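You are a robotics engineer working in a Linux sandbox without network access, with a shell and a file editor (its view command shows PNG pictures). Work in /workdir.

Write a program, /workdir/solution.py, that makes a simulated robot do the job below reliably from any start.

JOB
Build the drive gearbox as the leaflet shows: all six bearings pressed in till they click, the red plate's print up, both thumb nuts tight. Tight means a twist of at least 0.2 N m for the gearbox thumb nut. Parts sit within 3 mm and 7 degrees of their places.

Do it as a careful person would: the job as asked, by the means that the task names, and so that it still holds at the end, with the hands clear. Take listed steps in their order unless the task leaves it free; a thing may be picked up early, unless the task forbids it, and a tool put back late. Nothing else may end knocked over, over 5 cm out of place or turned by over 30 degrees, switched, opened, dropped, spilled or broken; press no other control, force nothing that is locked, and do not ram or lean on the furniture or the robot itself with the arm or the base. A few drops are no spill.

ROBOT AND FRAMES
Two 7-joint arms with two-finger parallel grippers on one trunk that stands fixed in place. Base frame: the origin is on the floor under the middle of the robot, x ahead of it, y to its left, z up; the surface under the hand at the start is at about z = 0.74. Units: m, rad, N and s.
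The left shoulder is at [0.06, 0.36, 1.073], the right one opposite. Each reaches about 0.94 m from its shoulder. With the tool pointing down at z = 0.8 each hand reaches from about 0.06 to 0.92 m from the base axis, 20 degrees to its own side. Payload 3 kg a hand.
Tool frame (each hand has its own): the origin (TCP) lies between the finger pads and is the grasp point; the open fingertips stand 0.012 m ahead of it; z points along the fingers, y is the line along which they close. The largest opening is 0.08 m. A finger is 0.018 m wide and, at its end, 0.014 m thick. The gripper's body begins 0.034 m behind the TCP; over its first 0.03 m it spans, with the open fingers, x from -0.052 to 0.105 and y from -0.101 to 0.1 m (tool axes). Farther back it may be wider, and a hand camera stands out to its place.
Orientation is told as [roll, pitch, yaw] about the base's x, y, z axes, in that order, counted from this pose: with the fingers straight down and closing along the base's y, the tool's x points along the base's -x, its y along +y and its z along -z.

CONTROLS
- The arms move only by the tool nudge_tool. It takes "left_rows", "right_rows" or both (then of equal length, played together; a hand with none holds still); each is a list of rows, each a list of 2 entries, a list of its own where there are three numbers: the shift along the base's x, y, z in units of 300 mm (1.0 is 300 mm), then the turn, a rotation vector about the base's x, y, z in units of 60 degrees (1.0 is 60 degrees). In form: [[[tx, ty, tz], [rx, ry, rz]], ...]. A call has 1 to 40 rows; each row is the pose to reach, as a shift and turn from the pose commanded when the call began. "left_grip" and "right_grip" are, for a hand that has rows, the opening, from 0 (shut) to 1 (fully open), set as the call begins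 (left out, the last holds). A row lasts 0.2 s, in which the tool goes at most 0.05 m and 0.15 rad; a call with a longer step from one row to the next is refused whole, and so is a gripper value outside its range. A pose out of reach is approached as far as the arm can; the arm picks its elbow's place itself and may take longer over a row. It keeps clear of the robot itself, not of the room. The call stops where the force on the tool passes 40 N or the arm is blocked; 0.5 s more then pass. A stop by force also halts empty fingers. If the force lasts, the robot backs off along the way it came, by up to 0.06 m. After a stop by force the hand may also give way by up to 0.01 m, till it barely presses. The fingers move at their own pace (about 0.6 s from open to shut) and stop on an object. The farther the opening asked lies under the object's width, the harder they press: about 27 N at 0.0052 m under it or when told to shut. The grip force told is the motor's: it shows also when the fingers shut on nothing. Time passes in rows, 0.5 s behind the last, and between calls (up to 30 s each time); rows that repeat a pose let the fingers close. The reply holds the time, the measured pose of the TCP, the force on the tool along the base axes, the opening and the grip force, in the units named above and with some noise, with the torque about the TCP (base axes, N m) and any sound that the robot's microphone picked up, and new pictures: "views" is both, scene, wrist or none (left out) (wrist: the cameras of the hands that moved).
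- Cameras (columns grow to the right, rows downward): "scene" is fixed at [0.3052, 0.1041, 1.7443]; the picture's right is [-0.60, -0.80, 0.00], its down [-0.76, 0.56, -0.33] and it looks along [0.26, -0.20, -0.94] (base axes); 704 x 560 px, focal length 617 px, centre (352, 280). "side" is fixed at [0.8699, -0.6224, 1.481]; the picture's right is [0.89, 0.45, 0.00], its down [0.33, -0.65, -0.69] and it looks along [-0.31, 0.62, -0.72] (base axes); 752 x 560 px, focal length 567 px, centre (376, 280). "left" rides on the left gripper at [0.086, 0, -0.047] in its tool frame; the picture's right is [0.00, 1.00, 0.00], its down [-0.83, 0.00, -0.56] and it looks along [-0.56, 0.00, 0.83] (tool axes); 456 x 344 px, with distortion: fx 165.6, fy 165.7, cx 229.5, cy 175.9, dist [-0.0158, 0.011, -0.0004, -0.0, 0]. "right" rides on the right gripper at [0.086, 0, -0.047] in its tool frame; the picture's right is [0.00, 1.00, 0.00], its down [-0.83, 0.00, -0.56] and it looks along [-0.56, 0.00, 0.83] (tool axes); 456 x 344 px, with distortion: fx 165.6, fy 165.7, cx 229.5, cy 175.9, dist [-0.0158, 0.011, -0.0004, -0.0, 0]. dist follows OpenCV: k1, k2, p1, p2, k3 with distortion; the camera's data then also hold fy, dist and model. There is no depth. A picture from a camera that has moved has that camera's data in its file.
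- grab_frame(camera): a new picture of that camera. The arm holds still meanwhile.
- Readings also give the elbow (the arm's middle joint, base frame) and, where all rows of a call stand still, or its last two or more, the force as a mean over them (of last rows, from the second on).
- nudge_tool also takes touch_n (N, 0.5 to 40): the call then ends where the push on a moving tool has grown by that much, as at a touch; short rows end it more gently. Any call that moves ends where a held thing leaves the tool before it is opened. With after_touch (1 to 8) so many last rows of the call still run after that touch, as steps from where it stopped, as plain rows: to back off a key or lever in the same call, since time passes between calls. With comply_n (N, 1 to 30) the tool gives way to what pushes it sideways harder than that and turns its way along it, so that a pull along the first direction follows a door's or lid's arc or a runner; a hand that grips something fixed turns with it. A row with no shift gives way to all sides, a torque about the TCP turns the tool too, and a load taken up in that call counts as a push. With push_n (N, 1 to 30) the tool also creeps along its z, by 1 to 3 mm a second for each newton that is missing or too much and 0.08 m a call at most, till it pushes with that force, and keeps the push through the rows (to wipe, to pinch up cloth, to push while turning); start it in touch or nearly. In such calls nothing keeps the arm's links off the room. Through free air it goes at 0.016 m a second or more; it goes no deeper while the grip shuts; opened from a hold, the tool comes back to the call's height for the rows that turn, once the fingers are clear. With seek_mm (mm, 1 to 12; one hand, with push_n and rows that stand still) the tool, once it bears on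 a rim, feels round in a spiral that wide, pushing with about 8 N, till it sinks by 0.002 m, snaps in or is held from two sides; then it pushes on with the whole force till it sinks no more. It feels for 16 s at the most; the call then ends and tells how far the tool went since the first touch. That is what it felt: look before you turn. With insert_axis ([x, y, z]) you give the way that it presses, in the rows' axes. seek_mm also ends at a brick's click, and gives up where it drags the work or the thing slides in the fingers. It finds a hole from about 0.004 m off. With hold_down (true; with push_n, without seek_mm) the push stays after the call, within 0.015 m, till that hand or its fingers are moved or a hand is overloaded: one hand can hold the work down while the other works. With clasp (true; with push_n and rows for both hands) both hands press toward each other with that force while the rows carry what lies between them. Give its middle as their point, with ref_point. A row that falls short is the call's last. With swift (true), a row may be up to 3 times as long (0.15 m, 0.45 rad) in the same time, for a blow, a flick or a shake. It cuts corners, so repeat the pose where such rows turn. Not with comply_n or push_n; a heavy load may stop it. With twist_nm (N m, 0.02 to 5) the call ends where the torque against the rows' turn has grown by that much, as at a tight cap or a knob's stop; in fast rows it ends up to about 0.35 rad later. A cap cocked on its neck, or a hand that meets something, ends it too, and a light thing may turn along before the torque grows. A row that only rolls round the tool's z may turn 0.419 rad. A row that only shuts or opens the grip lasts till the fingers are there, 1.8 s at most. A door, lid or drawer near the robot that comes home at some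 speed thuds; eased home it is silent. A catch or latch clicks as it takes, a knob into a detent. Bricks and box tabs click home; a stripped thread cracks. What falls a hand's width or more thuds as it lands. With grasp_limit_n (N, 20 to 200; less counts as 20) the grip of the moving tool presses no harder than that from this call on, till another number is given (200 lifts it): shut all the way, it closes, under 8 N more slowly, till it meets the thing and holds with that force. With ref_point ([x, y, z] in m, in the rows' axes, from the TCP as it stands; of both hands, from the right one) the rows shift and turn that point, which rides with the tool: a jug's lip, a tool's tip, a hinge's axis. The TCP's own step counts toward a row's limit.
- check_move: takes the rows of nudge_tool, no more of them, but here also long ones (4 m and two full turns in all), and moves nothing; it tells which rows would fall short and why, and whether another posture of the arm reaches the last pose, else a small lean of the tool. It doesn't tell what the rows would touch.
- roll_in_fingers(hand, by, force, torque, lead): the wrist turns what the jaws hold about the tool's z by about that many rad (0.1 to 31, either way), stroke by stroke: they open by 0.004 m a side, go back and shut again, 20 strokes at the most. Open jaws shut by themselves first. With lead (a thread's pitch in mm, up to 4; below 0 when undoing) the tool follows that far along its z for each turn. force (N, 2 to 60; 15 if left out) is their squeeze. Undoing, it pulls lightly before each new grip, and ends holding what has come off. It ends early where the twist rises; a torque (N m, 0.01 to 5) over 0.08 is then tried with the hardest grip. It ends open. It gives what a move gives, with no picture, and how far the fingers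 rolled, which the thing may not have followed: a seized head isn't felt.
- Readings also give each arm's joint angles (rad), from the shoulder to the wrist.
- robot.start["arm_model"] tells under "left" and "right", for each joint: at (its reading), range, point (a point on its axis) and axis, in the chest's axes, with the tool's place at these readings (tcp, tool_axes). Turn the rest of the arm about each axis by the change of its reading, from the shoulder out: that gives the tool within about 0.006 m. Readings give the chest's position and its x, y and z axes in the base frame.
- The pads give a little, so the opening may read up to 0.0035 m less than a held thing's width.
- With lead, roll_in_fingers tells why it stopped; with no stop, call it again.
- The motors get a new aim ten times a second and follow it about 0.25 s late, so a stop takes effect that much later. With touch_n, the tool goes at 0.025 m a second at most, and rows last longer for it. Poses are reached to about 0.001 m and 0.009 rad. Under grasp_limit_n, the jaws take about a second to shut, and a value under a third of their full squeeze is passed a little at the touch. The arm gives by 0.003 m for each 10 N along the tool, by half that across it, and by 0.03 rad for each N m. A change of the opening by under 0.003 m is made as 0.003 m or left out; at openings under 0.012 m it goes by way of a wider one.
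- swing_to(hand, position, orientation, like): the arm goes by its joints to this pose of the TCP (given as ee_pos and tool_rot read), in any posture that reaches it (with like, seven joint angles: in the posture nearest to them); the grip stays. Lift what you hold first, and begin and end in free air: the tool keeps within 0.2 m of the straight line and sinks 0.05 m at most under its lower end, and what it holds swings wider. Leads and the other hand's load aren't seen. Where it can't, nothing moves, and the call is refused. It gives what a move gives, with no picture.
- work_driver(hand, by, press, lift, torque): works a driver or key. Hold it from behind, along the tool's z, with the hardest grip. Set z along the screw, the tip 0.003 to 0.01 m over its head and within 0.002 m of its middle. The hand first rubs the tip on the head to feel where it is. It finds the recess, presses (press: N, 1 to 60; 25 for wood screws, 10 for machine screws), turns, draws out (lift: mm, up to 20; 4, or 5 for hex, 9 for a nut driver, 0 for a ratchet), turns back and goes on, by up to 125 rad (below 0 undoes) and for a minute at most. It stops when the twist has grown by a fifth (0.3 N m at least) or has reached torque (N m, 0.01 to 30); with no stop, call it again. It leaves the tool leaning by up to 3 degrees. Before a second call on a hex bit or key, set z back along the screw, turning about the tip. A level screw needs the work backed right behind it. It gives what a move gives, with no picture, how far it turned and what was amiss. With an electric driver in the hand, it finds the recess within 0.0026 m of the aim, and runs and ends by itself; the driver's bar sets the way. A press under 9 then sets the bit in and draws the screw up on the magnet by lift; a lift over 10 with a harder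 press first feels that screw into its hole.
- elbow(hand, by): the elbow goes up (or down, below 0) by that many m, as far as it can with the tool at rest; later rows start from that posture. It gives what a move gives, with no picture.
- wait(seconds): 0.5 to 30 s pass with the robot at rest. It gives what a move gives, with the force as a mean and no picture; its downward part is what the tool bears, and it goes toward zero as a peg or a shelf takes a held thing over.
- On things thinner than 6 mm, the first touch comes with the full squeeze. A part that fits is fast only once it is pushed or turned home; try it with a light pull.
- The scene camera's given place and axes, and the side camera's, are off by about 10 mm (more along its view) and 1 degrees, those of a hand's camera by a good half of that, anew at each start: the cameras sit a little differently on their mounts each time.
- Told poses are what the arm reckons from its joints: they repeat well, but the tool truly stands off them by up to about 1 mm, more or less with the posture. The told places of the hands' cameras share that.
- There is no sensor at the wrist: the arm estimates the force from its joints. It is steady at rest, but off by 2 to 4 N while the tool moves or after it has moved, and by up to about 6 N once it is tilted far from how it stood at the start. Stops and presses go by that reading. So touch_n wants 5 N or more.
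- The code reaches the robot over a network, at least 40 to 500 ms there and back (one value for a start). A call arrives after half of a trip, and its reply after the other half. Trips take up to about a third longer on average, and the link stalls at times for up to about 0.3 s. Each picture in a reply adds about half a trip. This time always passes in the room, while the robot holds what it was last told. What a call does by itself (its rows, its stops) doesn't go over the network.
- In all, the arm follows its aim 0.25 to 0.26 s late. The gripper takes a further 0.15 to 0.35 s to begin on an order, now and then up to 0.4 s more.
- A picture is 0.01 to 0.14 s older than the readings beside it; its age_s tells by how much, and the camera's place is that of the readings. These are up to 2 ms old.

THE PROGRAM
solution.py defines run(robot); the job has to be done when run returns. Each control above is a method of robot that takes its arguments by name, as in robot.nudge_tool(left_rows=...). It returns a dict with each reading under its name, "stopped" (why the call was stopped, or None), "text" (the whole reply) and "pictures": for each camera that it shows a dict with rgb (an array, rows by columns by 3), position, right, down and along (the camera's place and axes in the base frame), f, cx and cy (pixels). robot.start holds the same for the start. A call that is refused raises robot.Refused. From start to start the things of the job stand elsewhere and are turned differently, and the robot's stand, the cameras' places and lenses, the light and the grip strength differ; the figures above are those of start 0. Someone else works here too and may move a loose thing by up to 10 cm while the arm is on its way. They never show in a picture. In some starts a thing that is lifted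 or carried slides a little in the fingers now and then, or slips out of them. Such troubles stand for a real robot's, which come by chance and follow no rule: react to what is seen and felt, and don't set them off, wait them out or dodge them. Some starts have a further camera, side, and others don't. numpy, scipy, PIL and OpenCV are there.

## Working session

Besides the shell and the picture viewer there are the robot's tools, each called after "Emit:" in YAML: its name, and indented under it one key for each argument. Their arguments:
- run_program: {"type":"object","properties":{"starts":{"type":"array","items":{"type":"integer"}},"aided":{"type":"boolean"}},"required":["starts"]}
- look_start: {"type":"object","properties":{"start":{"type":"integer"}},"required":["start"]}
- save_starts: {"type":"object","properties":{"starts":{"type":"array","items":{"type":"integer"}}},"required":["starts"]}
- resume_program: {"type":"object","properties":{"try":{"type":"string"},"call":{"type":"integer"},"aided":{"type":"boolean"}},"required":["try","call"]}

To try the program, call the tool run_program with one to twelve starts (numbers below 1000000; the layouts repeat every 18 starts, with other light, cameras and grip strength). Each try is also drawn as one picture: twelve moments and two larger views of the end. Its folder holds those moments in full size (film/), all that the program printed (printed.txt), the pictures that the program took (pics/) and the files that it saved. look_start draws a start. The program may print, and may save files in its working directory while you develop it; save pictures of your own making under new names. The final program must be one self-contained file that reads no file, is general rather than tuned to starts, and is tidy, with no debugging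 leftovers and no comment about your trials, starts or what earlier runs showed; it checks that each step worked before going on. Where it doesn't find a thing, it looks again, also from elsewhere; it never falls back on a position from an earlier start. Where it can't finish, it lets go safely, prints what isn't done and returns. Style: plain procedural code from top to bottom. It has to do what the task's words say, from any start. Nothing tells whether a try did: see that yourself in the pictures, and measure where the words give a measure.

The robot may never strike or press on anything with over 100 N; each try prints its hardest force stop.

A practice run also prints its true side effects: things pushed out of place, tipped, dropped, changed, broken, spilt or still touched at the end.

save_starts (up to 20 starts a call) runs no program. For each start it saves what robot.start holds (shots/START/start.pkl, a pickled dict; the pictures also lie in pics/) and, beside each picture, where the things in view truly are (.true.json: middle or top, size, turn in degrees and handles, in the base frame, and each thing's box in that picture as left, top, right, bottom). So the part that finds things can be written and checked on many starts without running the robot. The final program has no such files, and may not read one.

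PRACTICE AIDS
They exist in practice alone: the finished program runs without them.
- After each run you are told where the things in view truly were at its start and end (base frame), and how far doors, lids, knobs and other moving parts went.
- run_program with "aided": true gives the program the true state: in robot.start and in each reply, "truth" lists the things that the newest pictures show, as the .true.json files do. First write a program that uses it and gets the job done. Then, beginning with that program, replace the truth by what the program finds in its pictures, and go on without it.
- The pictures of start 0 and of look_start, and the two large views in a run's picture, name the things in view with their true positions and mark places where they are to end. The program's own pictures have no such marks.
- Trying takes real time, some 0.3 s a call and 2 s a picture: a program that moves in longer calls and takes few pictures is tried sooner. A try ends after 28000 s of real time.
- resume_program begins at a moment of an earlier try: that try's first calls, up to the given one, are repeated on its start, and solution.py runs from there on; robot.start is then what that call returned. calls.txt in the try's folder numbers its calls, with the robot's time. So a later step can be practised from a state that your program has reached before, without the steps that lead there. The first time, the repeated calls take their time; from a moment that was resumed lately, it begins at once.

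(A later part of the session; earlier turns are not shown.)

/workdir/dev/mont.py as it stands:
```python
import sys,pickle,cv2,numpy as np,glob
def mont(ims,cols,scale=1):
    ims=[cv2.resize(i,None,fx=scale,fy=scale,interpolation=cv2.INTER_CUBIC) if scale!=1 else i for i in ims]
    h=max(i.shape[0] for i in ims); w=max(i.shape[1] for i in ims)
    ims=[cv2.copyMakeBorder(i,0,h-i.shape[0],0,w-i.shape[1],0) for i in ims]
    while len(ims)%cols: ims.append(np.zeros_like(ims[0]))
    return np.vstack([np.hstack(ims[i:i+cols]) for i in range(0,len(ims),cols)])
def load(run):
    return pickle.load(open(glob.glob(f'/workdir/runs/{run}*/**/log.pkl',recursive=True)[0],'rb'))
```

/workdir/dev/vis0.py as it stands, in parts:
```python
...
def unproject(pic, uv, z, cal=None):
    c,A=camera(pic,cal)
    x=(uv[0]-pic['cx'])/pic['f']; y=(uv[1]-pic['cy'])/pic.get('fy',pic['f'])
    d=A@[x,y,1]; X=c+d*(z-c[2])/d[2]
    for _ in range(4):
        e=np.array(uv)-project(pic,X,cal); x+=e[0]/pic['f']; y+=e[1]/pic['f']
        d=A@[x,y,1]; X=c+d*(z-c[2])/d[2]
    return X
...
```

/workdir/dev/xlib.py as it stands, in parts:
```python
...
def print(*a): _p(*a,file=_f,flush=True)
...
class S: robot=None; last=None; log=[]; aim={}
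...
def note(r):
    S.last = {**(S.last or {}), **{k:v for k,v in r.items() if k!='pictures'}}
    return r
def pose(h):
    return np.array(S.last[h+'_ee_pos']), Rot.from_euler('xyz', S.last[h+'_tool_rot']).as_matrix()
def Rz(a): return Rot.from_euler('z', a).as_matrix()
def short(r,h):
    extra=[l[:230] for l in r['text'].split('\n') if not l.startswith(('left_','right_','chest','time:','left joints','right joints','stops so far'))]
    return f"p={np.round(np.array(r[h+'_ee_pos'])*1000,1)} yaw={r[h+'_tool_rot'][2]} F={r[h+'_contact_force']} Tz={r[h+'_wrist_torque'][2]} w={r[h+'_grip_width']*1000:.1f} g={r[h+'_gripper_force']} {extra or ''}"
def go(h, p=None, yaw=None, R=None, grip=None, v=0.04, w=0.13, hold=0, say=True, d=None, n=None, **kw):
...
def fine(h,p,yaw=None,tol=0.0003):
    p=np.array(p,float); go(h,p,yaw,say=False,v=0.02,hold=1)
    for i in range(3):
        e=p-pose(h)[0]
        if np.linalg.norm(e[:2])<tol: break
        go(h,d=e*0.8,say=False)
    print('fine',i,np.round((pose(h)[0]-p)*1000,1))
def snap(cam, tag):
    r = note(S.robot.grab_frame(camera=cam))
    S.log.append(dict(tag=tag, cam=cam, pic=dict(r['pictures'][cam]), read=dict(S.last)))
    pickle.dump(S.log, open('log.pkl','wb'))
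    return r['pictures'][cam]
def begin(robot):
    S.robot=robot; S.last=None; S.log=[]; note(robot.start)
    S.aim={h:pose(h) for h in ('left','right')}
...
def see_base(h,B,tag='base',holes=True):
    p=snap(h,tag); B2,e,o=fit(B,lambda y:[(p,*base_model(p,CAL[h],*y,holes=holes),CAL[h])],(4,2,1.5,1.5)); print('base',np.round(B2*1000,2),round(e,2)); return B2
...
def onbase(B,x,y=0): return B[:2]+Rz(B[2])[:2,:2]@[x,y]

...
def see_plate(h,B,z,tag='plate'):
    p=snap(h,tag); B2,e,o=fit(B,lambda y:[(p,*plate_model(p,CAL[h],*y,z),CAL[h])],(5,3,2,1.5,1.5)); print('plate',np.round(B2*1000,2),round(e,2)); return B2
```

```bash
cd /workdir; python3 -c "
import sys; sys.path.insert(0,'dev')
from mont import *
for run in ('005','006','007','008','009'):
    L=load(run)
    for l in L[::2]:
        h=l['cam']; r=l['read']
        if h in('left','right'): print(run,h[0],l['tag'],r[h+'_ee_pos'],r[h+'_tool_rot'][2],r[h+'_joint angles'],r[h+'_elbow'])
"; tail -5 runs/009_start3/calls.txt; sed -n 330,345p runs/009_start3/calls.txt
```

```text
005 r ring [0.4618, -0.13, 0.8] 0.002 [0.274, 0.33, 0.209, 2.503, -0.215, 0.323, 0.675] [0.2281, -0.295, 1.346]
005 r held [0.5893, -0.1224, 0.8004] 0.002 [0.23, 0.548, 0.182, 2.091, -0.192, 0.518, 0.552] [0.2841, -0.292, 1.3009]
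005 r rel [0.5897, -0.1237, 0.7834] 0.0 [0.241, 0.586, 0.168, 2.079, -0.199, 0.49, 0.557] [0.292, -0.289, 1.2911]
005 r ring [0.4611, 0.0663, 0.8005] -0.004 [0.581, 0.564, 0.225, 2.068, -0.232, 0.534, 0.976] [0.2479, -0.2148, 1.2972]
005 r held [0.5894, -0.0826, 0.8001] -0.002 [0.286, 0.585, 0.19, 2.021, -0.199, 0.553, 0.618] [0.2879, -0.2771, 1.2921]
005 r rel [0.5836, -0.082, 0.7889] -0.016 [0.307, 0.602, 0.175, 2.026, -0.195, 0.541, 0.637] [0.2902, -0.2719, 1.2882]
005 r ring [0.3943, -0.1648, 0.8003] 0.0 [0.291, 0.199, 0.192, 2.745, -0.194, 0.206, 0.67] [0.1909, -0.3041, 1.3669]
005 r held [0.5828, -0.0416, 0.7999] 0.0 [0.349, 0.618, 0.197, 1.963, -0.211, 0.579, 0.688] [0.288, -0.26, 1.2838]
005 r rel [0.5777, -0.0441, 0.7846] -0.044 [0.351, 0.641, 0.192, 1.977, -0.225, 0.545, 0.744] [0.293, -0.2579, 1.2781]
006 l shaft [0.6196, 0.1219, 0.8181] -0.244 [0.276, 0.564, 0.126, 1.986, -0.117, 0.602, 0.236] [0.286, 0.2849, 1.297]
006 l pre [0.5899, 0.1222, 0.7754] -0.242 [0.3, 0.602, 0.112, 2.072, -0.136, 0.476, 0.271] [0.2931, 0.2781, 1.2871]
006 l base [0.5786, -0.0433, 0.8115] 0.035 [0.548, 0.688, 0.12, 1.78, -0.12, 0.677, 0.771] [0.2801, 0.2141, 1.2651]
006 l in [0.5798, -0.0438, 0.7809] 0.036 [0.555, 0.754, 0.112, 1.756, -0.127, 0.637, 0.775] [0.29, 0.2071, 1.2469]
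006 l shaft [0.702, -0.0499, 0.8181] -0.349 [0.463, 1.009, 0.161, 1.166, -0.166, 0.981, 0.293] [0.3319, 0.209, 1.172]
006 l pre [0.6715, -0.0499, 0.7752] -0.349 [0.475, 0.991, 0.155, 1.321, -0.176, 0.843, 0.33] [0.3291, 0.2068, 1.1779]
006 l base [0.5796, -0.0839, 0.8116] 0.038 [0.606, 0.757, 0.115, 1.649, -0.113, 0.742, 0.81] [0.282, 0.195, 1.2459]
006 l in [0.5823, -0.0846, 0.7827] 0.038 [0.609, 0.82, 0.108, 1.62, -0.119, 0.709, 0.812] [0.29, 0.1878, 1.228]
006 l shaft [0.7604, 0.1624, 0.8428] -0.103 [0.216, 0.833, 0.077, 1.414, -0.075, 0.902, 0.211] [0.3411, 0.292, 1.2251]
006 l pre [0.7296, 0.1618, 0.784] -0.103 [0.227, 0.85, 0.072, 1.555, -0.082, 0.744, 0.232] [0.343, 0.289, 1.22]
006 l base [0.5819, -0.1246, 0.8138] 0.037 [0.66, 0.834, 0.108, 1.497, -0.11, 0.817, 0.845] [0.2831, 0.1758, 1.225]
006 l in [0.583, -0.1253, 0.7828] 0.037 [0.665, 0.899, 0.101, 1.468, -0.113, 0.782, 0.846] [0.29, 0.169, 1.2051]
006 l base [0.5828, -0.1244, 0.8701] 0.037 [0.656, 0.74, 0.115, 1.506, -0.098, 0.902, 0.838] [0.2709, 0.1859, 1.251]
007 r hex [0.7201, -0.2948, 0.7898] -0.082 [0.079, 0.744, 0.023, 1.738, -0.031, 0.658, 0.202] [0.334, -0.3369, 1.25]
007 r base [0.579, -0.0433, 0.8498] -1.0 [0.621, 0.494, -0.075, 1.998, 0.059, 0.654, 1.508] [0.2442, -0.2359, 1.312]
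007 r stuck [0.5801, -0.043, 0.7735] -1.011 [0.614, 0.66, -0.065, 1.962, 0.079, 0.522, 1.506] [0.2751, -0.2149, 1.2719]
007 r rel [0.5787, -0.0432, 0.8495] -1.709 [1.059, 0.565, -0.525, 1.986, 0.436, 0.7, 1.97] [0.208, -0.1801, 1.302]
007 r held [0.5296, -0.2939, 0.7566] -0.138 [0.438, 0.489, -0.227, 2.423, 0.408, 0.26, -0.021] [0.266, -0.2842, 1.314]
007 r over [0.5804, -0.0837, 0.8145] -0.798 [0.864, 0.564, -0.367, 2.054, 0.353, 0.585, 1.049] [0.234, -0.2009, 1.299]
007 r stuck [0.5805, -0.0838, 0.7731] -0.941 [0.853, 0.661, -0.344, 2.025, 0.421, 0.525, 1.147] [0.2492, -0.1858, 1.2751]
007 r rel [0.5807, -0.0844, 0.8495] -1.637 [1.052, 0.532, -0.571, 2.058, 0.447, 0.675, 1.827] [0.2081, -0.1911, 1.3099]
007 r held [0.6724, -0.2408, 0.7565] -0.378 [0.485, 0.759, -0.29, 1.878, 0.37, 0.555, 0.333] [0.314, -0.2518, 1.2479]
007 r over [0.5827, -0.1246, 0.8316] -0.569 [0.801, 0.487, -0.368, 2.126, 0.312, 0.576, 0.78] [0.2309, -0.2261, 1.316]
007 r in [0.5827, -0.1245, 0.7816] -0.986 [0.826, 0.614, -0.375, 2.093, 0.454, 0.508, 1.098] [0.248, -0.2, 1.2868]
007 r base [0.5821, -0.1249, 0.8496] -0.991 [0.895, 0.463, -0.466, 2.129, 0.347, 0.621, 1.178] [0.2181, -0.2219, 1.323]
008 r plate [0.7602, -0.04, 0.8705] -0.007 [0.586, 0.976, -0.258, 1.105, 0.241, 1.096, 0.333] [0.327, -0.208, 1.1839]
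008 r plate [0.7604, -0.12, 0.8508] -0.005 [0.515, 0.88, -0.255, 1.333, 0.243, 0.96, 0.215] [0.3257, -0.2329, 1.2131]
008 r plate [0.7196, -0.0397, 0.9208] -0.003 [0.913, 0.644, -0.483, 1.805, 0.082, 0.318, 0.504] [0.242, -0.1869, 1.2821]
008 r plate [0.7402, -0.0395, 0.8804] -1.574 [0.819, 0.951, -0.571, 1.239, 0.52, 1.096, 1.778] [0.296, -0.1729, 1.2]
008 r hex [0.6851, -0.1119, 0.7905] -0.005 [0.661, 0.799, -0.316, 1.684, 0.349, 0.714, 0.176] [0.298, -0.2069, 1.2368]
008 r base [0.5792, -0.0426, 0.8507] -1.026 [1.07, 0.569, -0.536, 1.981, 0.433, 0.705, 1.293] [0.207, -0.1791, 1.3011]
008 r rel [0.5788, -0.0432, 0.8497] -1.923 [1.309, 0.684, -0.801, 1.963, 0.696, 0.791, 2.028] [0.1801, -0.139, 1.2811]
008 r held [0.6201, -0.2445, 0.7574] -0.002 [0.637, 0.684, -0.396, 2.068, 0.546, 0.49, -0.168] [0.287, -0.2319, 1.27]
008 r in [0.5812, -0.0829, 0.7865] -1.925 [1.206, 0.773, -0.712, 1.995, 0.812, 0.681, 1.894] [0.2049, -0.131, 1.2549]
008 r hex [0.6483, -0.3232, 0.79] -0.005 [0.531, 0.649, -0.454, 2.025, 0.499, 0.583, -0.264] [0.2941, -0.2649, 1.28]
008 r base [0.5821, -0.1233, 0.8503] -1.03 [1.115, 0.532, -0.688, 2.112, 0.543, 0.674, 1.089] [0.2021, -0.189, 1.313]
008 r rel [0.5816, -0.1245, 0.8491] -2.218 [1.396, 0.73, -0.995, 2.082, 0.876, 0.819, 2.077] [0.1711, -0.1319, 1.279]
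008 l held [0.5143, 0.1929, 0.7695] 0.003 [0.346, 0.445, 0.005, 2.416, -0.009, 0.284, 0.363] [0.2579, 0.2879, 1.323]
008 l over [0.565, -0.0082, 0.8358] 0.003 [0.559, 0.562, 0.073, 1.925, -0.063, 0.66, 0.675] [0.259, 0.229, 1.2969]
008 l rel [0.5637, -0.0078, 0.8592] 0.005 [0.557, 0.511, 0.077, 1.936, -0.058, 0.698, 0.674] [0.2491, 0.2349, 1.3079]
008 l held [0.4184, -0.0782, 0.7701] -0.001 [0.777, 0.586, 0.098, 2.128, -0.127, 0.435, 0.972] [0.2279, 0.184, 1.2911]
008 l over [0.6, -0.1673, 0.836] -0.001 [0.709, 0.941, 0.094, 1.236, -0.091, 0.969, 0.815] [0.2862, 0.1558, 1.1931]
008 l rel [0.5985, -0.1669, 0.8602] -0.001 [0.709, 0.897, 0.094, 1.251, -0.087, 0.997, 0.813] [0.2811, 0.1601, 1.2059]
009 r base [0.5825, -0.1245, 0.8496] -1.03 [2.695, -0.639, -2.264, 2.093, -0.733, 0.749, 1.936] [0.2959, -0.4021, 1.2949]
009 r plate [0.739, -0.0511, 0.8775] -0.75 [2.859, -1.515, -1.614, 1.169, -1.45, 1.564, 1.634] [0.3858, -0.3692, 1.0871]
009 r held [0.5708, -0.1105, 0.9275] -0.689 [2.334, -1.375, -1.536, 2.011, -1.328, 1.511, 1.888] [0.3331, -0.5269, 1.137]
009 r over [0.5792, -0.0915, 0.897] 0.178 [2.426, -1.443, -1.567, 1.937, -1.408, 1.56, 1.04] [0.351, -0.5032, 1.1131]
009 r rel [0.5711, -0.1119, 0.9476] 0.178 [2.36, -1.405, -1.473, 1.977, -1.339, 1.627, 1.03] [0.3381, -0.5201, 1.1328]
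009 r plate [0.5709, -0.1473, 0.9375] -0.686 [2.231, -1.1, -1.621, 2.075, -1.121, 1.307, 1.772] [0.2991, -0.5341, 1.213]
009 r rel [0.5676, -0.1486, 0.8905] -0.684 [2.251, -1.143, -1.705, 2.101, -1.203, 1.246, 1.798] [0.3069, -0.536, 1.1941]
009 l ring [0.4448, 0.1487, 0.8003] -0.005 [0.436, 0.281, 0.054, 2.583, -0.049, 0.279, 0.531] [0.209, 0.285, 1.3539]
009 l over [0.5782, -0.0502, 0.8143] -1.588 [0.422, 0.714, 0.272, 1.751, -0.271, 0.721, -0.754] [0.2949, 0.2309, 1.2601]
009 l rel [0.5771, -0.0503, 0.8705] -1.588 [0.396, 0.609, 0.305, 1.768, -0.239, 0.806, -0.771] [0.277, 0.242, 1.287]
009 l plate [0.5787, -0.0902, 0.8602] -1.557 [0.445, 0.7, 0.316, 1.644, -0.281, 0.838, -0.677] [0.287, 0.2229, 1.2639]
009 l rel [0.5786, -0.0889, 0.8132] -1.555 [0.457, 0.784, 0.295, 1.632, -0.302, 0.77, -0.665] [0.3002, 0.215, 1.2409]
617 790.1 s nudge_tool
618 791.6 s nudge_tool
619 793.0 s nudge_tool
620 794.1 s nudge_tool
621 794.3 s grab_frame
330 398.7 s nudge_tool
331 400.1 s nudge_tool
332 401.5 s nudge_tool
333 402.9 s nudge_tool
334 404.3 s nudge_tool
335 405.8 s nudge_tool
336 405.9 s grab_frame
337 407.6 s nudge_tool
338 408.6 s nudge_tool
339 408.7 s grab_frame
340 408.9 s grab_frame
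341 411.2 s nudge_tool
342 412.8 s nudge_tool
343 412.9 s grab_frame
344 414.2 s nudge_tool
345 414.3 s grab_frame
```

```bash
cd /workdir; cat > dev/truth.py <<'E'
import json,glob,pickle,numpy as np
def truth(s):
    out=[]
    for f in sorted(glob.glob(f'/workdir/shots/{s}/pics/*.true.json')):
        d=json.load(open(f)); d=d if isinstance(d,list) else d.get('things',d)
        for t in d:
            p=t.get('middle') or t.get('top')
            if not any(o['name']==t['name'] and np.allclose(o['p'],p,atol=2e-3) for o in out): out.append({**t,'p':p})
    return out
E
head -c 900 shots/3/pics/000_scene.true.json; echo; python3 -c "
import sys; sys.path.insert(0,'dev')
from truth import *
for s in range(18):
    T=truth(s)
    f=lambda p:(round(np.hypot(p[0]-.06,p[1]-.36),3),round(np.hypot(p[0]-.06,p[1]+.36),3))
    P=[t for t in T if 'plate' in t['name']][0]; B=[t for t in T if 'base' in t['name']][0]
    far=max(T,key=lambda t:min(f(t['p'])) if 'plate' not in t['name'] else 0)
    print(s,len(T),'plate',P['p'][:2],[v for k,v in P.items() if 'turn' in k],*f(P['p']),'base',B['p'][:2],[v for k,v in B.items() if 'turn' in k],*f(B['p']),'far',far['name'],far['p'][:2],*f(far['p']))
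"
```

```text
{"time_s": 0.0, "things": [{"name": "gearbox base", "centre": [0.59, -0.085, 0.771], "size": [0.194, 0.072, 0.063], "yaw": -90.0, "tilt": 0, "foot_top_z": [0.74, 0.803], "box": [322, 236, 447, 287]}, {"name": "front plate", "centre": [0.755, -0.04, 0.757], "size": [0.188, 0.058, 0.006], "yaw": -94.0, "tilt": 0, "foot_top_z": [0.754, 0.76], "box": [291, 143, 409, 180]}, {"name": "short gear shaft", "centre": [0.59, 0.122, 0.764], "size": [0.015, 0.013, 0.048], "yaw": -134.0, "tilt": 0, "foot_top_z": [0.74, 0.788], "box": [246, 260, 258, 272]}, {"name": "short gear shaft", "centre": [0.672, -0.05, 0.764], "size": [0.015, 0.013, 0.048], "yaw": 160.0, "tilt": 0, "foot_top_z": [0.74, 0.788], "box": [355, 203, 364, 217]}, {"name": "long gear shaft", "centre": [0.73, 0.162, 0.78], "size": [0.015, 0.013, 0.066], "yaw": -66.0, "tilt": 0, "foot_top_z": [0.747, 0.813], "box": [216, 168, 229, 187]},Traceback (most recent call last):
  File "<string>", line 5, in <module>
    T=truth(s)
  File "/workdir/dev/truth.py", line 8, in truth
    if not any(o['name']==t['name'] and np.allclose(o['p'],p,atol=2e-3) for o in out): out.append({**t,'p':p})
           ~~~^^^^^^^^^^^^^^^^^^^^^^^^^^^^^^^^^^^^^^^^^^^^^^^^^^^^^^^^^^^^^^^^^^^^^^^
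  File "/workdir/dev/truth.py", line 8, in <genexpr>
    if not any(o['name']==t['name'] and np.allclose(o['p'],p,atol=2e-3) for o in out): out.append({**t,'p':p})
                                        ~~~~~~~~~~~^^^^^^^^^^^^^^^^^^^^
    res = all(isclose(a, b, rtol=rtol, atol=atol, equal_nan=equal_nan))
              ~~~~~~~^^^^^^^^^^^^^^^^^^^^^^^^^^^^^^^^^^^^^^^^^^^^^^^^^
    result = (less_equal(abs(x - y), atol + rtol * abs(y))
                             ~~^~~
TypeError: unsupported operand type(s) for -: 'NoneType' and 'NoneType'
```

```bash
cd /workdir; sed -i "s/p=t.get('middle') or t.get('top')/p=t['centre']/" dev/truth.py; python3 -c "
import sys; sys.path.insert(0,'dev')
from truth import *
for s in range(18):
    T=truth(s)
    f=lambda p:(round(np.hypot(p[0]-.06,p[1]-.36),3),round(np.hypot(p[0]-.06,p[1]+.36),3))
    P=[t for t in T if 'plate' in t['name']][0]; B=[t for t in T if 'base' in t['name']][0]
    far=max(T,key=lambda t:min(f(t['p'])) if 'plate' not in t['name'] else 0)
    print(s,len(T),'plate',P['p'][:2],P['yaw'],*f(P['p']),'base',B['p'][:2],B['yaw'],*f(B['p']),'far',far['name'],far['p'][:2],*f(far['p']))
"
```

```text
0 16 plate [0.76, -0.086] -90.0 0.83 0.752 base [0.534, -0.107] 175.0 0.665 0.537 far gearbox bearing [0.764, 0.218] 0.718 0.911
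1 16 plate [0.862, 0.115] -92.0 0.839 0.932 base [0.69, 0.115] -90.0 0.676 0.789 far white spacer [0.903, -0.136] 0.978 0.872
2 16 plate [0.815, 0.023] -89.0 0.827 0.847 base [0.652, 0.049] -84.0 0.669 0.72 far white spacer [0.823, -0.259] 0.983 0.77
3 16 plate [0.755, -0.04] -94.0 0.802 0.765 base [0.59, -0.085] -90.0 0.692 0.597 far long gear shaft [0.73, 0.162] 0.699 0.849
4 16 plate [0.751, 0.09] -99.0 0.742 0.825 base [0.45, 0.088] -9.0 0.475 0.594 far white spacer [0.727, -0.097] 0.809 0.717
5 16 plate [0.747, 0.046] -102.0 0.755 0.798 base [0.59, 0.065] -90.0 0.607 0.679 far gearbox bearing [0.85, 0.346] 0.79 1.059
6 16 plate [0.779, -0.105] -89.0 0.856 0.763 base [0.499, -0.078] 178.0 0.62 0.522 far blue standoff [0.796, 0.101] 0.78 0.868
7 16 plate [0.776, 0.005] -84.0 0.799 0.804 base [0.546, 0.052] -11.0 0.575 0.637 far white spacer [0.803, -0.193] 0.926 0.762
8 16 plate [0.82, 0.057] -88.0 0.818 0.867 base [0.522, 0.066] -66.0 0.548 0.628 far white spacer [0.818, -0.147] 0.912 0.787
9 16 plate [0.764, -0.013] -81.0 0.797 0.785 base [0.483, -0.242] -3.0 0.736 0.439 far blue standoff [0.745, 0.145] 0.718 0.851
10 16 plate [0.778, -0.001] -93.0 0.804 0.803 base [0.59, 0.015] -90.0 0.632 0.649 far large black gear [0.847, -0.257] 1.0 0.794
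11 16 plate [0.773, 0.053] -91.0 0.776 0.824 base [0.617, 0.0] -92.0 0.663 0.663 far blue standoff [0.804, 0.289] 0.747 0.987
12 16 plate [0.816, -0.055] -87.0 0.862 0.815 base [0.55, 0.052] 88.0 0.579 0.64 far large black gear [0.875, -0.328] 1.067 0.816
13 16 plate [0.776, 0.073] -83.0 0.771 0.837 base [0.503, 0.042] 37.0 0.545 0.598 far gearbox bearing [0.8, 0.312] 0.742 1.0
14 16 plate [0.78, -0.084] -94.0 0.846 0.771 base [0.644, -0.054] -100.0 0.716 0.659 far gearbox bearing [0.836, 0.215] 0.789 0.966
15 16 plate [0.799, 0.054] -76.0 0.8 0.847 base [0.64, -0.035] -90.0 0.702 0.665 far small black gear [0.841, -0.328] 1.041 0.782
16 16 plate [0.76, 0.064] -90.0 0.76 0.818 base [0.478, -0.003] -2.0 0.554 0.55 far small black gear [0.777, -0.211] 0.917 0.732
17 16 plate [0.76, 0.114] -90.0 0.742 0.845 base [0.57, 0.089] -91.0 0.578 0.679 far large bronze gear [0.807, -0.165] 0.913 0.772
```

```bash
cd /workdir; python3 -c "
import sys; sys.path.insert(0,'dev')
from truth import *
for s in range(18):
    d=pickle.load(open(f'shots/{s}/start.pkl','rb'))
    T=truth(s)
    f=lambda p:min(np.hypot(p[0]-.06,p[1]-.36),np.hypot(p[0]-.06,p[1]+.36))
    print(s,d['chest position'],d['arm_model']['left']['point'][0],d['left_ee_pos'],d['right_ee_pos'],list(d['pictures']),[(t['name'],t['p'][:2],round(f(t['p']),3)) for t in T if f(t['p'])>0.77])
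"
```

```text
0 [0.0001, -0.0001, 1.0729] [0.06, 0.36, 0.0] [0.4853, 0.1895, 1.0737] [0.5292, -0.3417, 1.0186] ['scene', 'right', 'left', 'side'] []
1 [-0.0, 0.0, 1.073] [0.06, 0.36, 0.0] [0.4358, 0.333, 1.0326] [0.4074, -0.0481, 1.0807] ['scene', 'right', 'left', 'side'] [('front plate', [0.862, 0.115], np.float64(0.839)), ('white spacer', [0.903, -0.136], np.float64(0.872)), ('white spacer', [0.879, -0.071], np.float64(0.868)), ('blue standoff', [0.846, 0.254], np.float64(0.793)), ('gearbox bearing', [0.847, 0.383], np.float64(0.787))]
2 [0.0001, -0.0001, 1.0731] [0.06, 0.36, 0.0] [0.4701, 0.2997, 1.0521] [0.5698, -0.1391, 0.9989] ['scene', 'right', 'left', 'side'] [('front plate', [0.815, 0.023], np.float64(0.827))]
3 [0.0001, -0.0001, 1.0729] [0.06, 0.36, 0.0] [0.5199, 0.2709, 1.006] [0.4854, -0.2561, 1.0855] ['scene', 'right', 'left', 'side'] []
4 [-0.0, 0.0002, 1.0728] [0.06, 0.36, 0.0] [0.4988, 0.2914, 1.0034] [0.6097, -0.2315, 1.0181] ['scene', 'right', 'left', 'side'] []
5 [0.0001, 0.0001, 1.0731] [0.06, 0.36, 0.0] [0.5432, 0.4288, 1.0851] [0.4929, -0.1446, 1.0599] ['scene', 'right', 'left', 'side'] [('gearbox bearing', [0.85, 0.346], np.float64(0.79))]
6 [0.0001, 0.0002, 1.073] [0.06, 0.36, 0.0] [0.5435, 0.209, 1.0361] [0.6013, -0.213, 1.0043] ['scene', 'right', 'left', 'side'] [('blue standoff', [0.796, 0.101], np.float64(0.78))]
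7 [-0.0002, 0.0001, 1.073] [0.06, 0.36, 0.0] [0.5373, 0.2816, 1.0385] [0.5103, -0.2103, 1.0119] ['scene', 'right', 'left', 'side'] [('front plate', [0.776, 0.005], np.float64(0.799))]
8 [-0.0, -0.0001, 1.0729] [0.06, 0.36, 0.0] [0.4648, 0.2711, 1.0387] [0.54, -0.103, 1.0684] ['scene', 'right', 'left', 'side'] [('front plate', [0.82, 0.057], np.float64(0.818)), ('white spacer', [0.818, -0.147], np.float64(0.787))]
9 [0.0, -0.0002, 1.0731] [0.06, 0.36, 0.0] [0.6157, 0.2149, 1.0451] [0.5381, -0.3227, 1.007] ['scene', 'right', 'left', 'side'] [('front plate', [0.764, -0.013], np.float64(0.785))]
10 [-0.0001, 0.0, 1.073] [0.06, 0.36, 0.0] [0.4971, 0.246, 1.0568] [0.6144, -0.2067, 1.0394] ['scene', 'right', 'left', 'side'] [('front plate', [0.778, -0.001], np.float64(0.803)), ('large black gear', [0.847, -0.257], np.float64(0.794))]
11 [0.0001, 0.0, 1.073] [0.06, 0.36, 0.0] [0.447, 0.2951, 1.0751] [0.6375, -0.1904, 1.0455] ['scene', 'right', 'left', 'side'] [('front plate', [0.773, 0.053], np.float64(0.776))]
12 [0.0001, 0.0001, 1.073] [0.06, 0.36, 0.0] [0.5433, 0.2178, 1.0508] [0.5539, -0.2784, 1.0397] ['scene', 'right', 'left', 'side'] [('front plate', [0.816, -0.055], np.float64(0.815)), ('large black gear', [0.875, -0.328], np.float64(0.816))]
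13 [-0.0, -0.0002, 1.0729] [0.06, 0.36, 0.0] [0.4953, 0.3149, 1.0428] [0.5266, -0.2017, 1.0482] ['scene', 'right', 'left', 'side'] [('front plate', [0.776, 0.073], np.float64(0.771))]
14 [-0.0001, 0.0, 1.073] [0.06, 0.36, 0.0] [0.5636, 0.2502, 1.0524] [0.5033, -0.2285, 1.0779] ['scene', 'right', 'left', 'side'] [('front plate', [0.78, -0.084], np.float64(0.771)), ('gearbox bearing', [0.836, 0.215], np.float64(0.789))]
15 [0.0001, -0.0002, 1.0728] [0.06, 0.36, 0.0] [0.5821, 0.3559, 1.0425] [0.5974, -0.2653, 1.0138] ['scene', 'right', 'left', 'side'] [('front plate', [0.799, 0.054], np.float64(0.8)), ('small black gear', [0.841, -0.328], np.float64(0.782))]
16 [0.0001, -0.0, 1.073] [0.06, 0.36, 0.0] [0.4564, 0.3579, 1.0] [0.5483, -0.1437, 1.0151] ['scene', 'right', 'left', 'side'] []
17 [0.0002, 0.0002, 1.073] [0.06, 0.36, 0.0] [0.5335, 0.4292, 1.0059] [0.5005, -0.1293, 1.0412] ['scene', 'right', 'left', 'side'] [('large bronze gear', [0.807, -0.165], np.float64(0.772))]
```

View /workdir/shots/1/pics/000_scene.png

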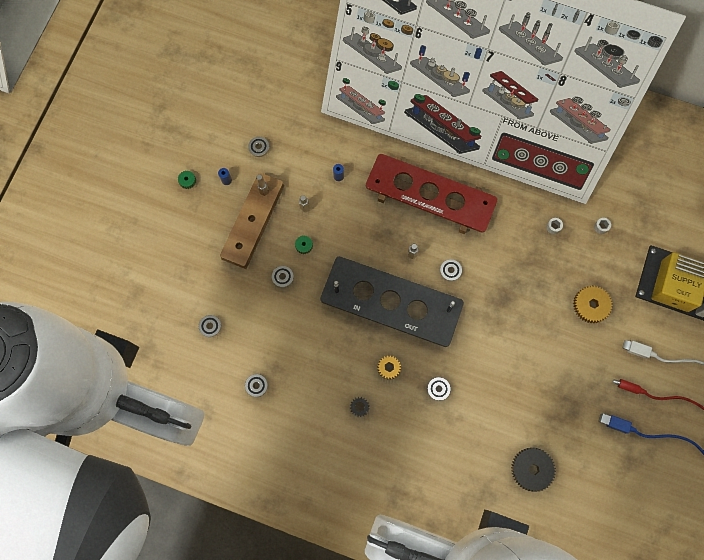

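```bash
cd /workdir
python3 -c "
import sys; sys.path.insert(0,'dev')
from truth import *; from vis0 import *
for s in range(18):
    d=pickle.load(open(f'shots/{s}/start.pkl','rb')); p=d['pictures']['scene']; print(s,np.round(p['position'],2),np.round(p['along'],2),p['f'],p['rgb'].shape)
d=pickle.load(open('shots/3/start.pkl','rb'))
for c in ('scene','side','left'):
  p=d['pictures'][c]; im=p['rgb'].astype(float)
  m=((im[...,1]>1.5*im[...,0])&(im[...,1]>1.2*im[...,2])&(im[...,1]>40)).astype(np.uint8)
  n,l,st,ce=cv2.connectedComponentsWithStats(m)
  for i in range(1,n):
    if st[i,4]>25: print(c,st[i,4],unproject(p,ce[i],0.748))
for t in truth(3): print(t['name'],t['p'],t['yaw'])
"
```

```text
0 [0.31 0.1  1.74] [ 0.26 -0.2  -0.94] 617.3 (560, 704, 3)
1 [0.45 0.08 1.79] [ 0.24  0.09 -0.97] 754.2 (560, 704, 3)
2 [0.47 0.2  1.77] [ 0.17 -0.21 -0.96] 672.3 (560, 704, 3)
3 [ 0.36 -0.01  1.79] [ 0.19 -0.01 -0.98] 670.7 (560, 704, 3)
4 [ 0.2  -0.11  1.71] [ 0.37  0.2  -0.91] 725.1 (560, 704, 3)
5 [0.3  0.17 1.73] [ 0.28 -0.08 -0.96] 628.4 (560, 704, 3)
6 [0.62 0.09 1.77] [-0.03 -0.19 -0.98] 618.9 (560, 704, 3)
7 [ 0.6  -0.04  1.77] [ 0.    0.08 -1.  ] 585.2 (560, 704, 3)
8 [0.48 0.13 1.78] [ 0.12 -0.02 -0.99] 577.2 (560, 704, 3)
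9 [ 0.32 -0.1   1.76] [ 0.2   0.09 -0.98] 521.2 (560, 704, 3)
10 [0.62 0.17 1.83] [-0.   -0.09 -1.  ] 687.0 (560, 704, 3)
11 [0.41 0.15 1.75] [ 0.24 -0.08 -0.97] 736.5 (560, 704, 3)
12 [ 0.45 -0.05  1.83] [ 0.14  0.01 -0.99] 665.9 (560, 704, 3)
13 [ 0.42 -0.06  1.76] [ 0.11  0.16 -0.98] 607.0 (560, 704, 3)
14 [0.87 0.05 1.71] [-0.28 -0.11 -0.95] 639.2 (560, 704, 3)
15 [ 0.25 -0.02  1.81] [ 0.29  0.02 -0.96] 627.6 (560, 704, 3)
16 [0.41 0.33 1.74] [ 0.14 -0.33 -0.93] 715.9 (560, 704, 3)
17 [0.31 0.08 1.78] [ 0.28  0.11 -0.95] 704.1 (560, 704, 3)
scene 44 [0.89271997 0.0103197  0.748     ]
scene 26 [ 0.88649703 -0.03413235  0.748     ]
scene 46 [ 0.862808   -0.29766691  0.748     ]
scene 49 [ 0.84381167 -0.17769833  0.748     ]
scene 174 [0.63310302 0.05354369 0.748     ]
scene 183 [ 0.52062236 -0.11377973  0.748     ]
side 30 [0.43230808 0.59669594 0.748     ]
side 111 [0.64182122 0.03038236 0.748     ]
side 126 [ 0.53035339 -0.13544601  0.748     ]
left 88 [0.63784816 0.02201212 0.748     ]
gearbox base [0.59, -0.085, 0.771] -90.0
front plate [0.755, -0.04, 0.757] -94.0
short gear shaft [0.59, 0.122, 0.764] -134.0
short gear shaft [0.672, -0.05, 0.764] 160.0
long gear shaft [0.73, 0.162, 0.78] -66.0
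small black gear [0.721, -0.295, 0.746] -5.0
large black gear [0.531, -0.295, 0.746] -68.0
small bronze gear [0.621, -0.245, 0.746] 12.0
large bronze gear [0.649, -0.324, 0.746] 134.0
white spacer [0.673, -0.241, 0.747] -142.0
white spacer [0.686, -0.113, 0.747] 61.0
blue standoff [0.418, -0.078, 0.755] 73.0
blue standoff [0.515, 0.193, 0.755] 18.0
gearbox bearing [0.461, 0.066, 0.745] -145.0
gearbox bearing [0.462, -0.13, 0.745] -44.0
gearbox bearing [0.446, 0.149, 0.745] 152.0
```

```bash
cd /workdir; cat > dev/e8.py <<'E'
def tr(r,*names):
    for t in r.get('truth',[]):
        if any(n in t['name'] for n in names): print('   T',t['name'],t['centre'],t['yaw'],t['tilt'],t['foot_top_z'])
def run(robot):
    begin(robot); h='left'
    go('right',[0.45,-0.30,0.95],0,grip=0.08,say=False)
    B=np.array([0.58036,-0.08369,-1.5297])
    for b,s in (((0.5147,0.1928),(-0.0758,-0.0139)),((0.4185,-0.078),(0.0823,0.014))):
        go(h,[*b,0.86],0,grip=0.03,say=False); fine(h,[*b,0.770]); go(h,grip=0,hold=3)
        go(h,[*b,0.86],say=False,v=0.02); t=onbase(B,*s); go(h,[*t,0.86],say=False); B=see_base(h,B,holes=False); t=onbase(B,*s)
        fine(h,[*t,0.835]); go(h,[*t,0.826],v=0.002,say=False); go(h,[*t,0.79],v=0.004); go(h,[*t,0.783],v=0.0015,hold=1)
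        go(h,grip=0.03,hold=2,say=False); go(h,[*t,0.87],say=False)
    # hand geometry
    go('right',[0.50,-0.12,0.93],0,say=False)
    go(h,[0.5,0.25,0.95],0,say=False)
    R=Rot.from_euler('x',-1.2).as_matrix()
    go(h,[0.52,0.17,0.96],R=R); snap(h,'geo'); snap('side','geo')
    go('right',yaw=1.5); snap(h,'geo'); snap('side','geo')
    go('right',yaw=-1.0); snap(h,'geo')
    go(h,[0.5,0.25,0.95],0,say=False); go(h,[0.40,0.45,1.0],0,say=False)
    h='right'
    r=robot.swing_to(hand=h,position=[0.62,-0.06,0.90],orientation=[0,0,0],like=[0.5,0.6,0,1.8,0,0.8,0.5]); note(r); S.aim[h]=pose(h); print(short(r,h),r['right_joint angles'],r['time'])
    r=robot.check_move(right_rows=[[[0.3/0.3,0,-0.14/0.3],[0,0,0]]]); print(r['text'][:600],list(r))
    P=np.array([0.7547,-0.0358,-1.634]); Y=P[2]+np.pi/2
    c=onbase(P,-0.0203); go(h,[*c,0.82],Y,grip=0.0265,hold=1); P=see_plate(h,P,0.7597); Y=P[2]+np.pi/2
    c=onbase(P,-0.0203); L=0.26; R=Rz(Y)@Rot.from_euler('y',-L).as_matrix(); ax=R@[0,0,-1]
    g=np.r_[c,0.7567]-ax*0.008
    go(h,g-ax*0.02,R=R,hold=1); fine(h,g-ax*0.012); go(h,g,v=0.002,hold=1); snap(h,'pre')
    go(h,grip=0,hold=4); go(h,d=[0,0,0.01],v=0.004); go(h,d=[0,0,0.02],v=0.01); snap(h,'held')
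    r=note(robot.nudge_tool(right_rows=[[[0,0,0],[0,0,0]]],views='both')); tr(r,'plate')
    go(h,[g[0],g[1],0.88],v=0.02); go(h,[0.62,-0.27,0.88],v=0.03)
    r=note(robot.nudge_tool(right_rows=[[[0,0,0],[0,0,0]]],views='both')); tr(r,'plate','gear','spacer')
    go(h,[0.46,-0.2,0.88],v=0.03); go(h,[0.46,-0.2,0.77],v=0.02); go(h,[0.46,-0.2,0.753],v=0.0015,hold=1)
    go(h,grip=0.0265,hold=3); go(h,d=-ax*0.015,v=0.005); go(h,d=[0,0,0.06]); go(h,[0.46,-0.2,0.82],Y,hold=1)
    P=np.r_[P[:2]+np.array([0.46,-0.2])-g[:2],P[2]]; P=see_plate(h,P,0.746); Y=P[2]+np.pi/2; c=onbase(P,-0.0203)
    fine(h,[*c,0.765],Y); go(h,[*c,0.7538],v=0.002,hold=1); go(h,grip=0,hold=4); p=pose(h)[0]; hz=0.746-p[2]
    go(h,[*c,0.86],v=0.02); t=onbase(B,-0.0203); go(h,[*t,0.85],B[2]+np.pi/2,v=0.02,hold=1); p,R=pose(h)
    H=see_plate(h,np.r_[onbase(np.r_[p[:2],B[2]],0.0203),B[2]],p[2]+hz,'held'); B=see_base(h,B,holes=False)
    t=p[:2]+B[:2]-H[:2]
    fine(h,[*t,0.8035+0.006-hz+0.003],S.last[h+'_tool_rot'][2]+B[2]-H[2]); snap(h,'over')
    go(h,d=[0,0,-0.007],v=0.001,hold=1);go(h,d=[0,0,-0.004],v=0.001,hold=1); go(h,d=[0,0,-0.003],v=0.001,hold=1); snap(h,'in')
    go(h,grip=0.0265,hold=3); go(h,[*t,0.87],say=False); snap(h,'rel')
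    r=note(robot.nudge_tool(right_rows=[[[0,0,0],[0,0,0]]],views='both')); tr(r,'plate','base','stand','shaft')
E
cat dev/vis0.py dev/xlib.py dev/e8.py > solution.py
```

```text
(no output)
```

Emit:
resume_program:
  try: "007_start3"
  call: 340
  aided: true

```text
start 3: the program ran to its end; ended at 529 s after 84 calls; force stops 0; side effects: none; picture: runs/010_start3/film.png
truly, at the start (base frame, m): gearbox base middle [0.59, -0.085, 0.771], turned -90.0 degrees; front plate middle [0.755, -0.04, 0.757], turned -94.0 degrees; short gear shaft middle [0.59, 0.122, 0.764], turned -134.0 degrees; short gear shaft middle [0.672, -0.05, 0.764], turned 160.0 degrees; long gear shaft middle [0.73, 0.162, 0.78], turned -66.0 degrees; small black gear middle [0.721, -0.295, 0.746], turned -5.0 degrees; large black gear middle [0.531, -0.295, 0.746], turned -68.0 degrees; small bronze gear middle [0.621, -0.245, 0.746], turned 12.0 degrees; large bronze gear middle [0.649, -0.324, 0.746], turned 134.0 degrees; white spacer middle [0.673, -0.241, 0.747], turned -142.0 degrees; white spacer middle [0.686, -0.113, 0.747], turned 61.0 degrees; blue standoff middle [0.418, -0.078, 0.755], turned 73.0 degrees; blue standoff middle [0.515, 0.193, 0.755], turned 18.0 degrees; gearbox bearing middle [0.461, 0.066, 0.745], turned -145.0 degrees; gearbox bearing middle [0.462, -0.13, 0.745], turned -44.0 degrees; gearbox bearing middle [0.446, 0.149, 0.745], turned 152.0 degrees
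truly, at the end (base frame, m): gearbox base middle [0.582, -0.087, 0.771], turned -88.0 degrees; front plate middle [0.582, -0.088, 0.786], turned -87.0 degrees; short gear shaft middle [0.58, -0.044, 0.77], turned -161.0 degrees; short gear shaft middle [0.581, -0.085, 0.77], turned 147.0 degrees; long gear shaft middle [0.583, -0.125, 0.779], turned -58.0 degrees; small black gear middle [0.58, -0.044, 0.763], turned -101.0 degrees; large black gear middle [0.582, -0.085, 0.763], turned -153.0 degrees; small bronze gear middle [0.621, -0.245, 0.746], turned 12.0 degrees; large bronze gear middle [0.649, -0.324, 0.746], turned 134.0 degrees; white spacer middle [0.583, -0.125, 0.763], turned -177.0 degrees; white spacer middle [0.686, -0.113, 0.747], turned 61.0 degrees; blue standoff middle [0.599, -0.166, 0.769], turned 72.0 degrees; blue standoff middle [0.564, -0.009, 0.769], turned 19.0 degrees; gearbox bearing middle [0.583, -0.125, 0.752], turned -42.0 degrees; gearbox bearing middle [0.446, 0.149, 0.745], turned 152.0 degrees; gearbox bearing middle [0.58, 0.054, 0.745], turned -93.0 degrees
```

```bash
cd /workdir; tail -n +18 runs/010_start3/out.txt | cut -c1-330; python3 -c "
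import sys; sys.path.insert(0,'dev')
from mont import *
L=load('010')
cv2.imwrite('v/a.png',mont([l['pic']['rgb'][:,:,::-1] for l in L if l['tag']=='geo' and l['cam']=='left'],2,1.7))
cv2.imwrite('v/b.png',mont([l['pic']['rgb'][:,:,::-1] for l in L if l['tag']!='geo'][2:],3,1))
"
```

```text
r [756.  -15.5 820. ]  -> p=[755.8 -16.  819.2] yaw=-0.068 F=[-0.8, 1.9, -1.1] Tz=0.09 w=27.0 g=0.0 
plate [  754.93   -35.78 -1634.67] 0.19
r [749.  -15.1 783.8]  -> p=[748.9 -14.9 783.6] yaw=-0.067 F=[-1.5, 1.7, -2.5] Tz=0.04 w=27.0 g=0.1 
fine 1 [0.  0.3 0.1]
r [754.2 -15.4 764.4]  -> p=[754.2 -16.1 764.2] yaw=-0.068 F=[-0.7, 1.7, -3.4] Tz=0.16 w=27.0 g=0.1 
r [754.2 -15.4 764.4]  -> p=[754.2 -16.1 764.4] yaw=-0.067 F=[-0.5, 1.9, -2.9] Tz=0.18 w=17.8 g=38.4 
r [754.2 -15.4 774.4]  -> p=[753.8 -15.5 773.9] yaw=-0.068 F=[-0.5, 2.0, -6.1] Tz=0.09 w=17.8 g=39.2 
r [754.2 -15.4 794.4]  -> p=[754.2 -15.4 793.7] yaw=-0.068 F=[-1.9, 2.4, -4.2] Tz=0.2 w=17.8 g=39.1 
   T front plate [0.754, -0.039, 0.787] -94.0 0 [0.784, 0.79]
r [754.2 -15.4 880. ]  -> p=[753.7 -15.7 879.5] yaw=-0.068 F=[-1.5, 3.1, -4.6] Tz=0.04 w=17.7 g=39.4 
r [ 620. -270.  880.]  -> p=[ 619.4 -269.7  879.9] yaw=-0.066 F=[-1.4, 3.4, -6.2] Tz=0.04 w=17.7 g=38.9 
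   T gearbox base [0.582, -0.087, 0.771] -88.0 0 [0.74, 0.803]
   T front plate [0.62, -0.293, 0.872] -94.0 0 [0.869, 0.876]
   T short gear shaft [0.58, -0.044, 0.77] -161.0 0 [0.746, 0.794]
   T short gear shaft [0.581, -0.084, 0.77] 147.0 0 [0.746, 0.794]
   T long gear shaft [0.583, -0.125, 0.779] -58.0 0 [0.745, 0.812]
   T small black gear [0.58, -0.044, 0.763] -101.0 0 [0.757, 0.769]
   T large black gear [0.582, -0.085, 0.763] -153.0 0 [0.757, 0.769]
   T small bronze gear [0.621, -0.245, 0.746] 12.0 0 [0.74, 0.752]
   T large bronze gear [0.649, -0.324, 0.746] 134.0 0 [0.74, 0.752]
   T white spacer [0.583, -0.125, 0.763] -177.0 0 [0.756, 0.77]
   T white spacer [0.686, -0.113, 0.747] 61.0 0 [0.74, 0.753]
   T gearbox bearing [0.583, -0.125, 0.752] -42.0 0 [0.747, 0.756]
   T gearbox bearing [0.446, 0.149, 0.745] 152.0 0 [0.74, 0.749]
   T gearbox bearing [0.58, 0.054, 0.745] -93.0 0 [0.74, 0.749]
r [ 460. -200.  880.]  -> p=[ 459.8 -200.8  879.2] yaw=-0.066 F=[-1.1, 1.6, -3.9] Tz=0.2 w=17.7 g=39.2 
r [ 460. -200.  770.]  -> p=[ 459.9 -200.6  770. ] yaw=-0.066 F=[-2.6, 1.6, -2.4] Tz=0.09 w=17.7 g=39.5 
r [ 460. -200.  753.]  -> p=[ 460.2 -200.   754.3] yaw=-0.066 F=[-1.7, 0.2, 0.1] Tz=0.16 w=17.7 g=39.0 
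r [ 460. -200.  753.]  -> p=[ 460.2 -200.1  754.3] yaw=-0.066 F=[-1.4, 0.5, -2.5] Tz=0.16 w=26.7 g=0.1 
r [ 456.2 -199.8  767.5]  -> p=[ 456.3 -199.9  767.1] yaw=-0.066 F=[-0.1, 2.8, -3.4] Tz=0.24 w=26.7 g=0.1 
r [ 456.2 -199.8  827.5]  -> p=[ 456.8 -199.5  827.7] yaw=-0.064 F=[-2.4, 4.1, -3.5] Tz=0.1 w=26.7 g=0.1 
r [ 460. -200.  820.]  -> p=[ 459.7 -200.   819.7] yaw=-0.07 F=[-0.9, 1.9, -2.4] Tz=0.1 w=26.7 g=0.0 
plate [  459.83  -219.54 -1637.47] 0.17
fine 0 [-0.2 -0.1 -0.6]
r [ 461.2 -199.3  753.8]  -> p=[ 460.7 -199.3  753.4] yaw=-0.07 F=[-0.5, 0.1, -1.1] Tz=0.16 w=26.7 g=0.1 
r [ 461.2 -199.3  753.8]  -> p=[ 460.7 -199.3  753.5] yaw=-0.068 F=[-1.4, 0.3, -0.1] Tz=0.24 w=16.8 g=39.1 
r [ 461.2 -199.3  860. ]  -> p=[ 461.5 -199.4  859.6] yaw=-0.07 F=[-0.5, 0.9, -2.9] Tz=0.15 w=16.6 g=39.1 
r [579.6 -64.6 850. ]  -> p=[579.6 -64.5 849.7] yaw=0.04 F=[-0.6, 1.1, -2.8] Tz=0.19 w=16.6 g=39.0 
plate [  578.86   -84.22 -1532.35] 0.32
base [  580.51   -83.84 -1530.06] 0.14
fine 0 [ 0.1  0.2 -0.3]
r [581.2 -64.1 813. ]  -> p=[580.9 -64.  812.6] yaw=0.04 F=[-1.0, -0.7, -1.8] Tz=0.06 w=16.6 g=38.9 
r [581.2 -64.1 809. ]  -> p=[581.1 -63.9 808.3] yaw=0.04 F=[0.2, 0.2, -1.2] Tz=0.15 w=16.6 g=39.0 
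r [581.2 -64.1 806. ]  -> p=[581.4 -63.8 806.4] yaw=0.04 F=[-0.5, 0.3, -0.8] Tz=0.17 w=16.6 g=39.2 
r [581.2 -64.1 806. ]  -> p=[581.5 -63.8 806.4] yaw=0.04 F=[0.6, 0.1, 2.9] Tz=0.26 w=26.7 g=0.0 
   T gearbox base [0.582, -0.087, 0.771] -88.0 0 [0.74, 0.803]
   T front plate [0.582, -0.088, 0.786] -87.0 0 [0.783, 0.79]
   T short gear shaft [0.58, -0.044, 0.77] -161.0 0 [0.746, 0.794]
   T short gear shaft [0.581, -0.085, 0.77] 147.0 0 [0.746, 0.794]
   T long gear shaft [0.583, -0.125, 0.779] -58.0 0 [0.745, 0.812]
   T blue standoff [0.599, -0.166, 0.769] 72.0 0 [0.754, 0.783]
   T blue standoff [0.564, -0.009, 0.769] 19.0 0 [0.754, 0.783]
```

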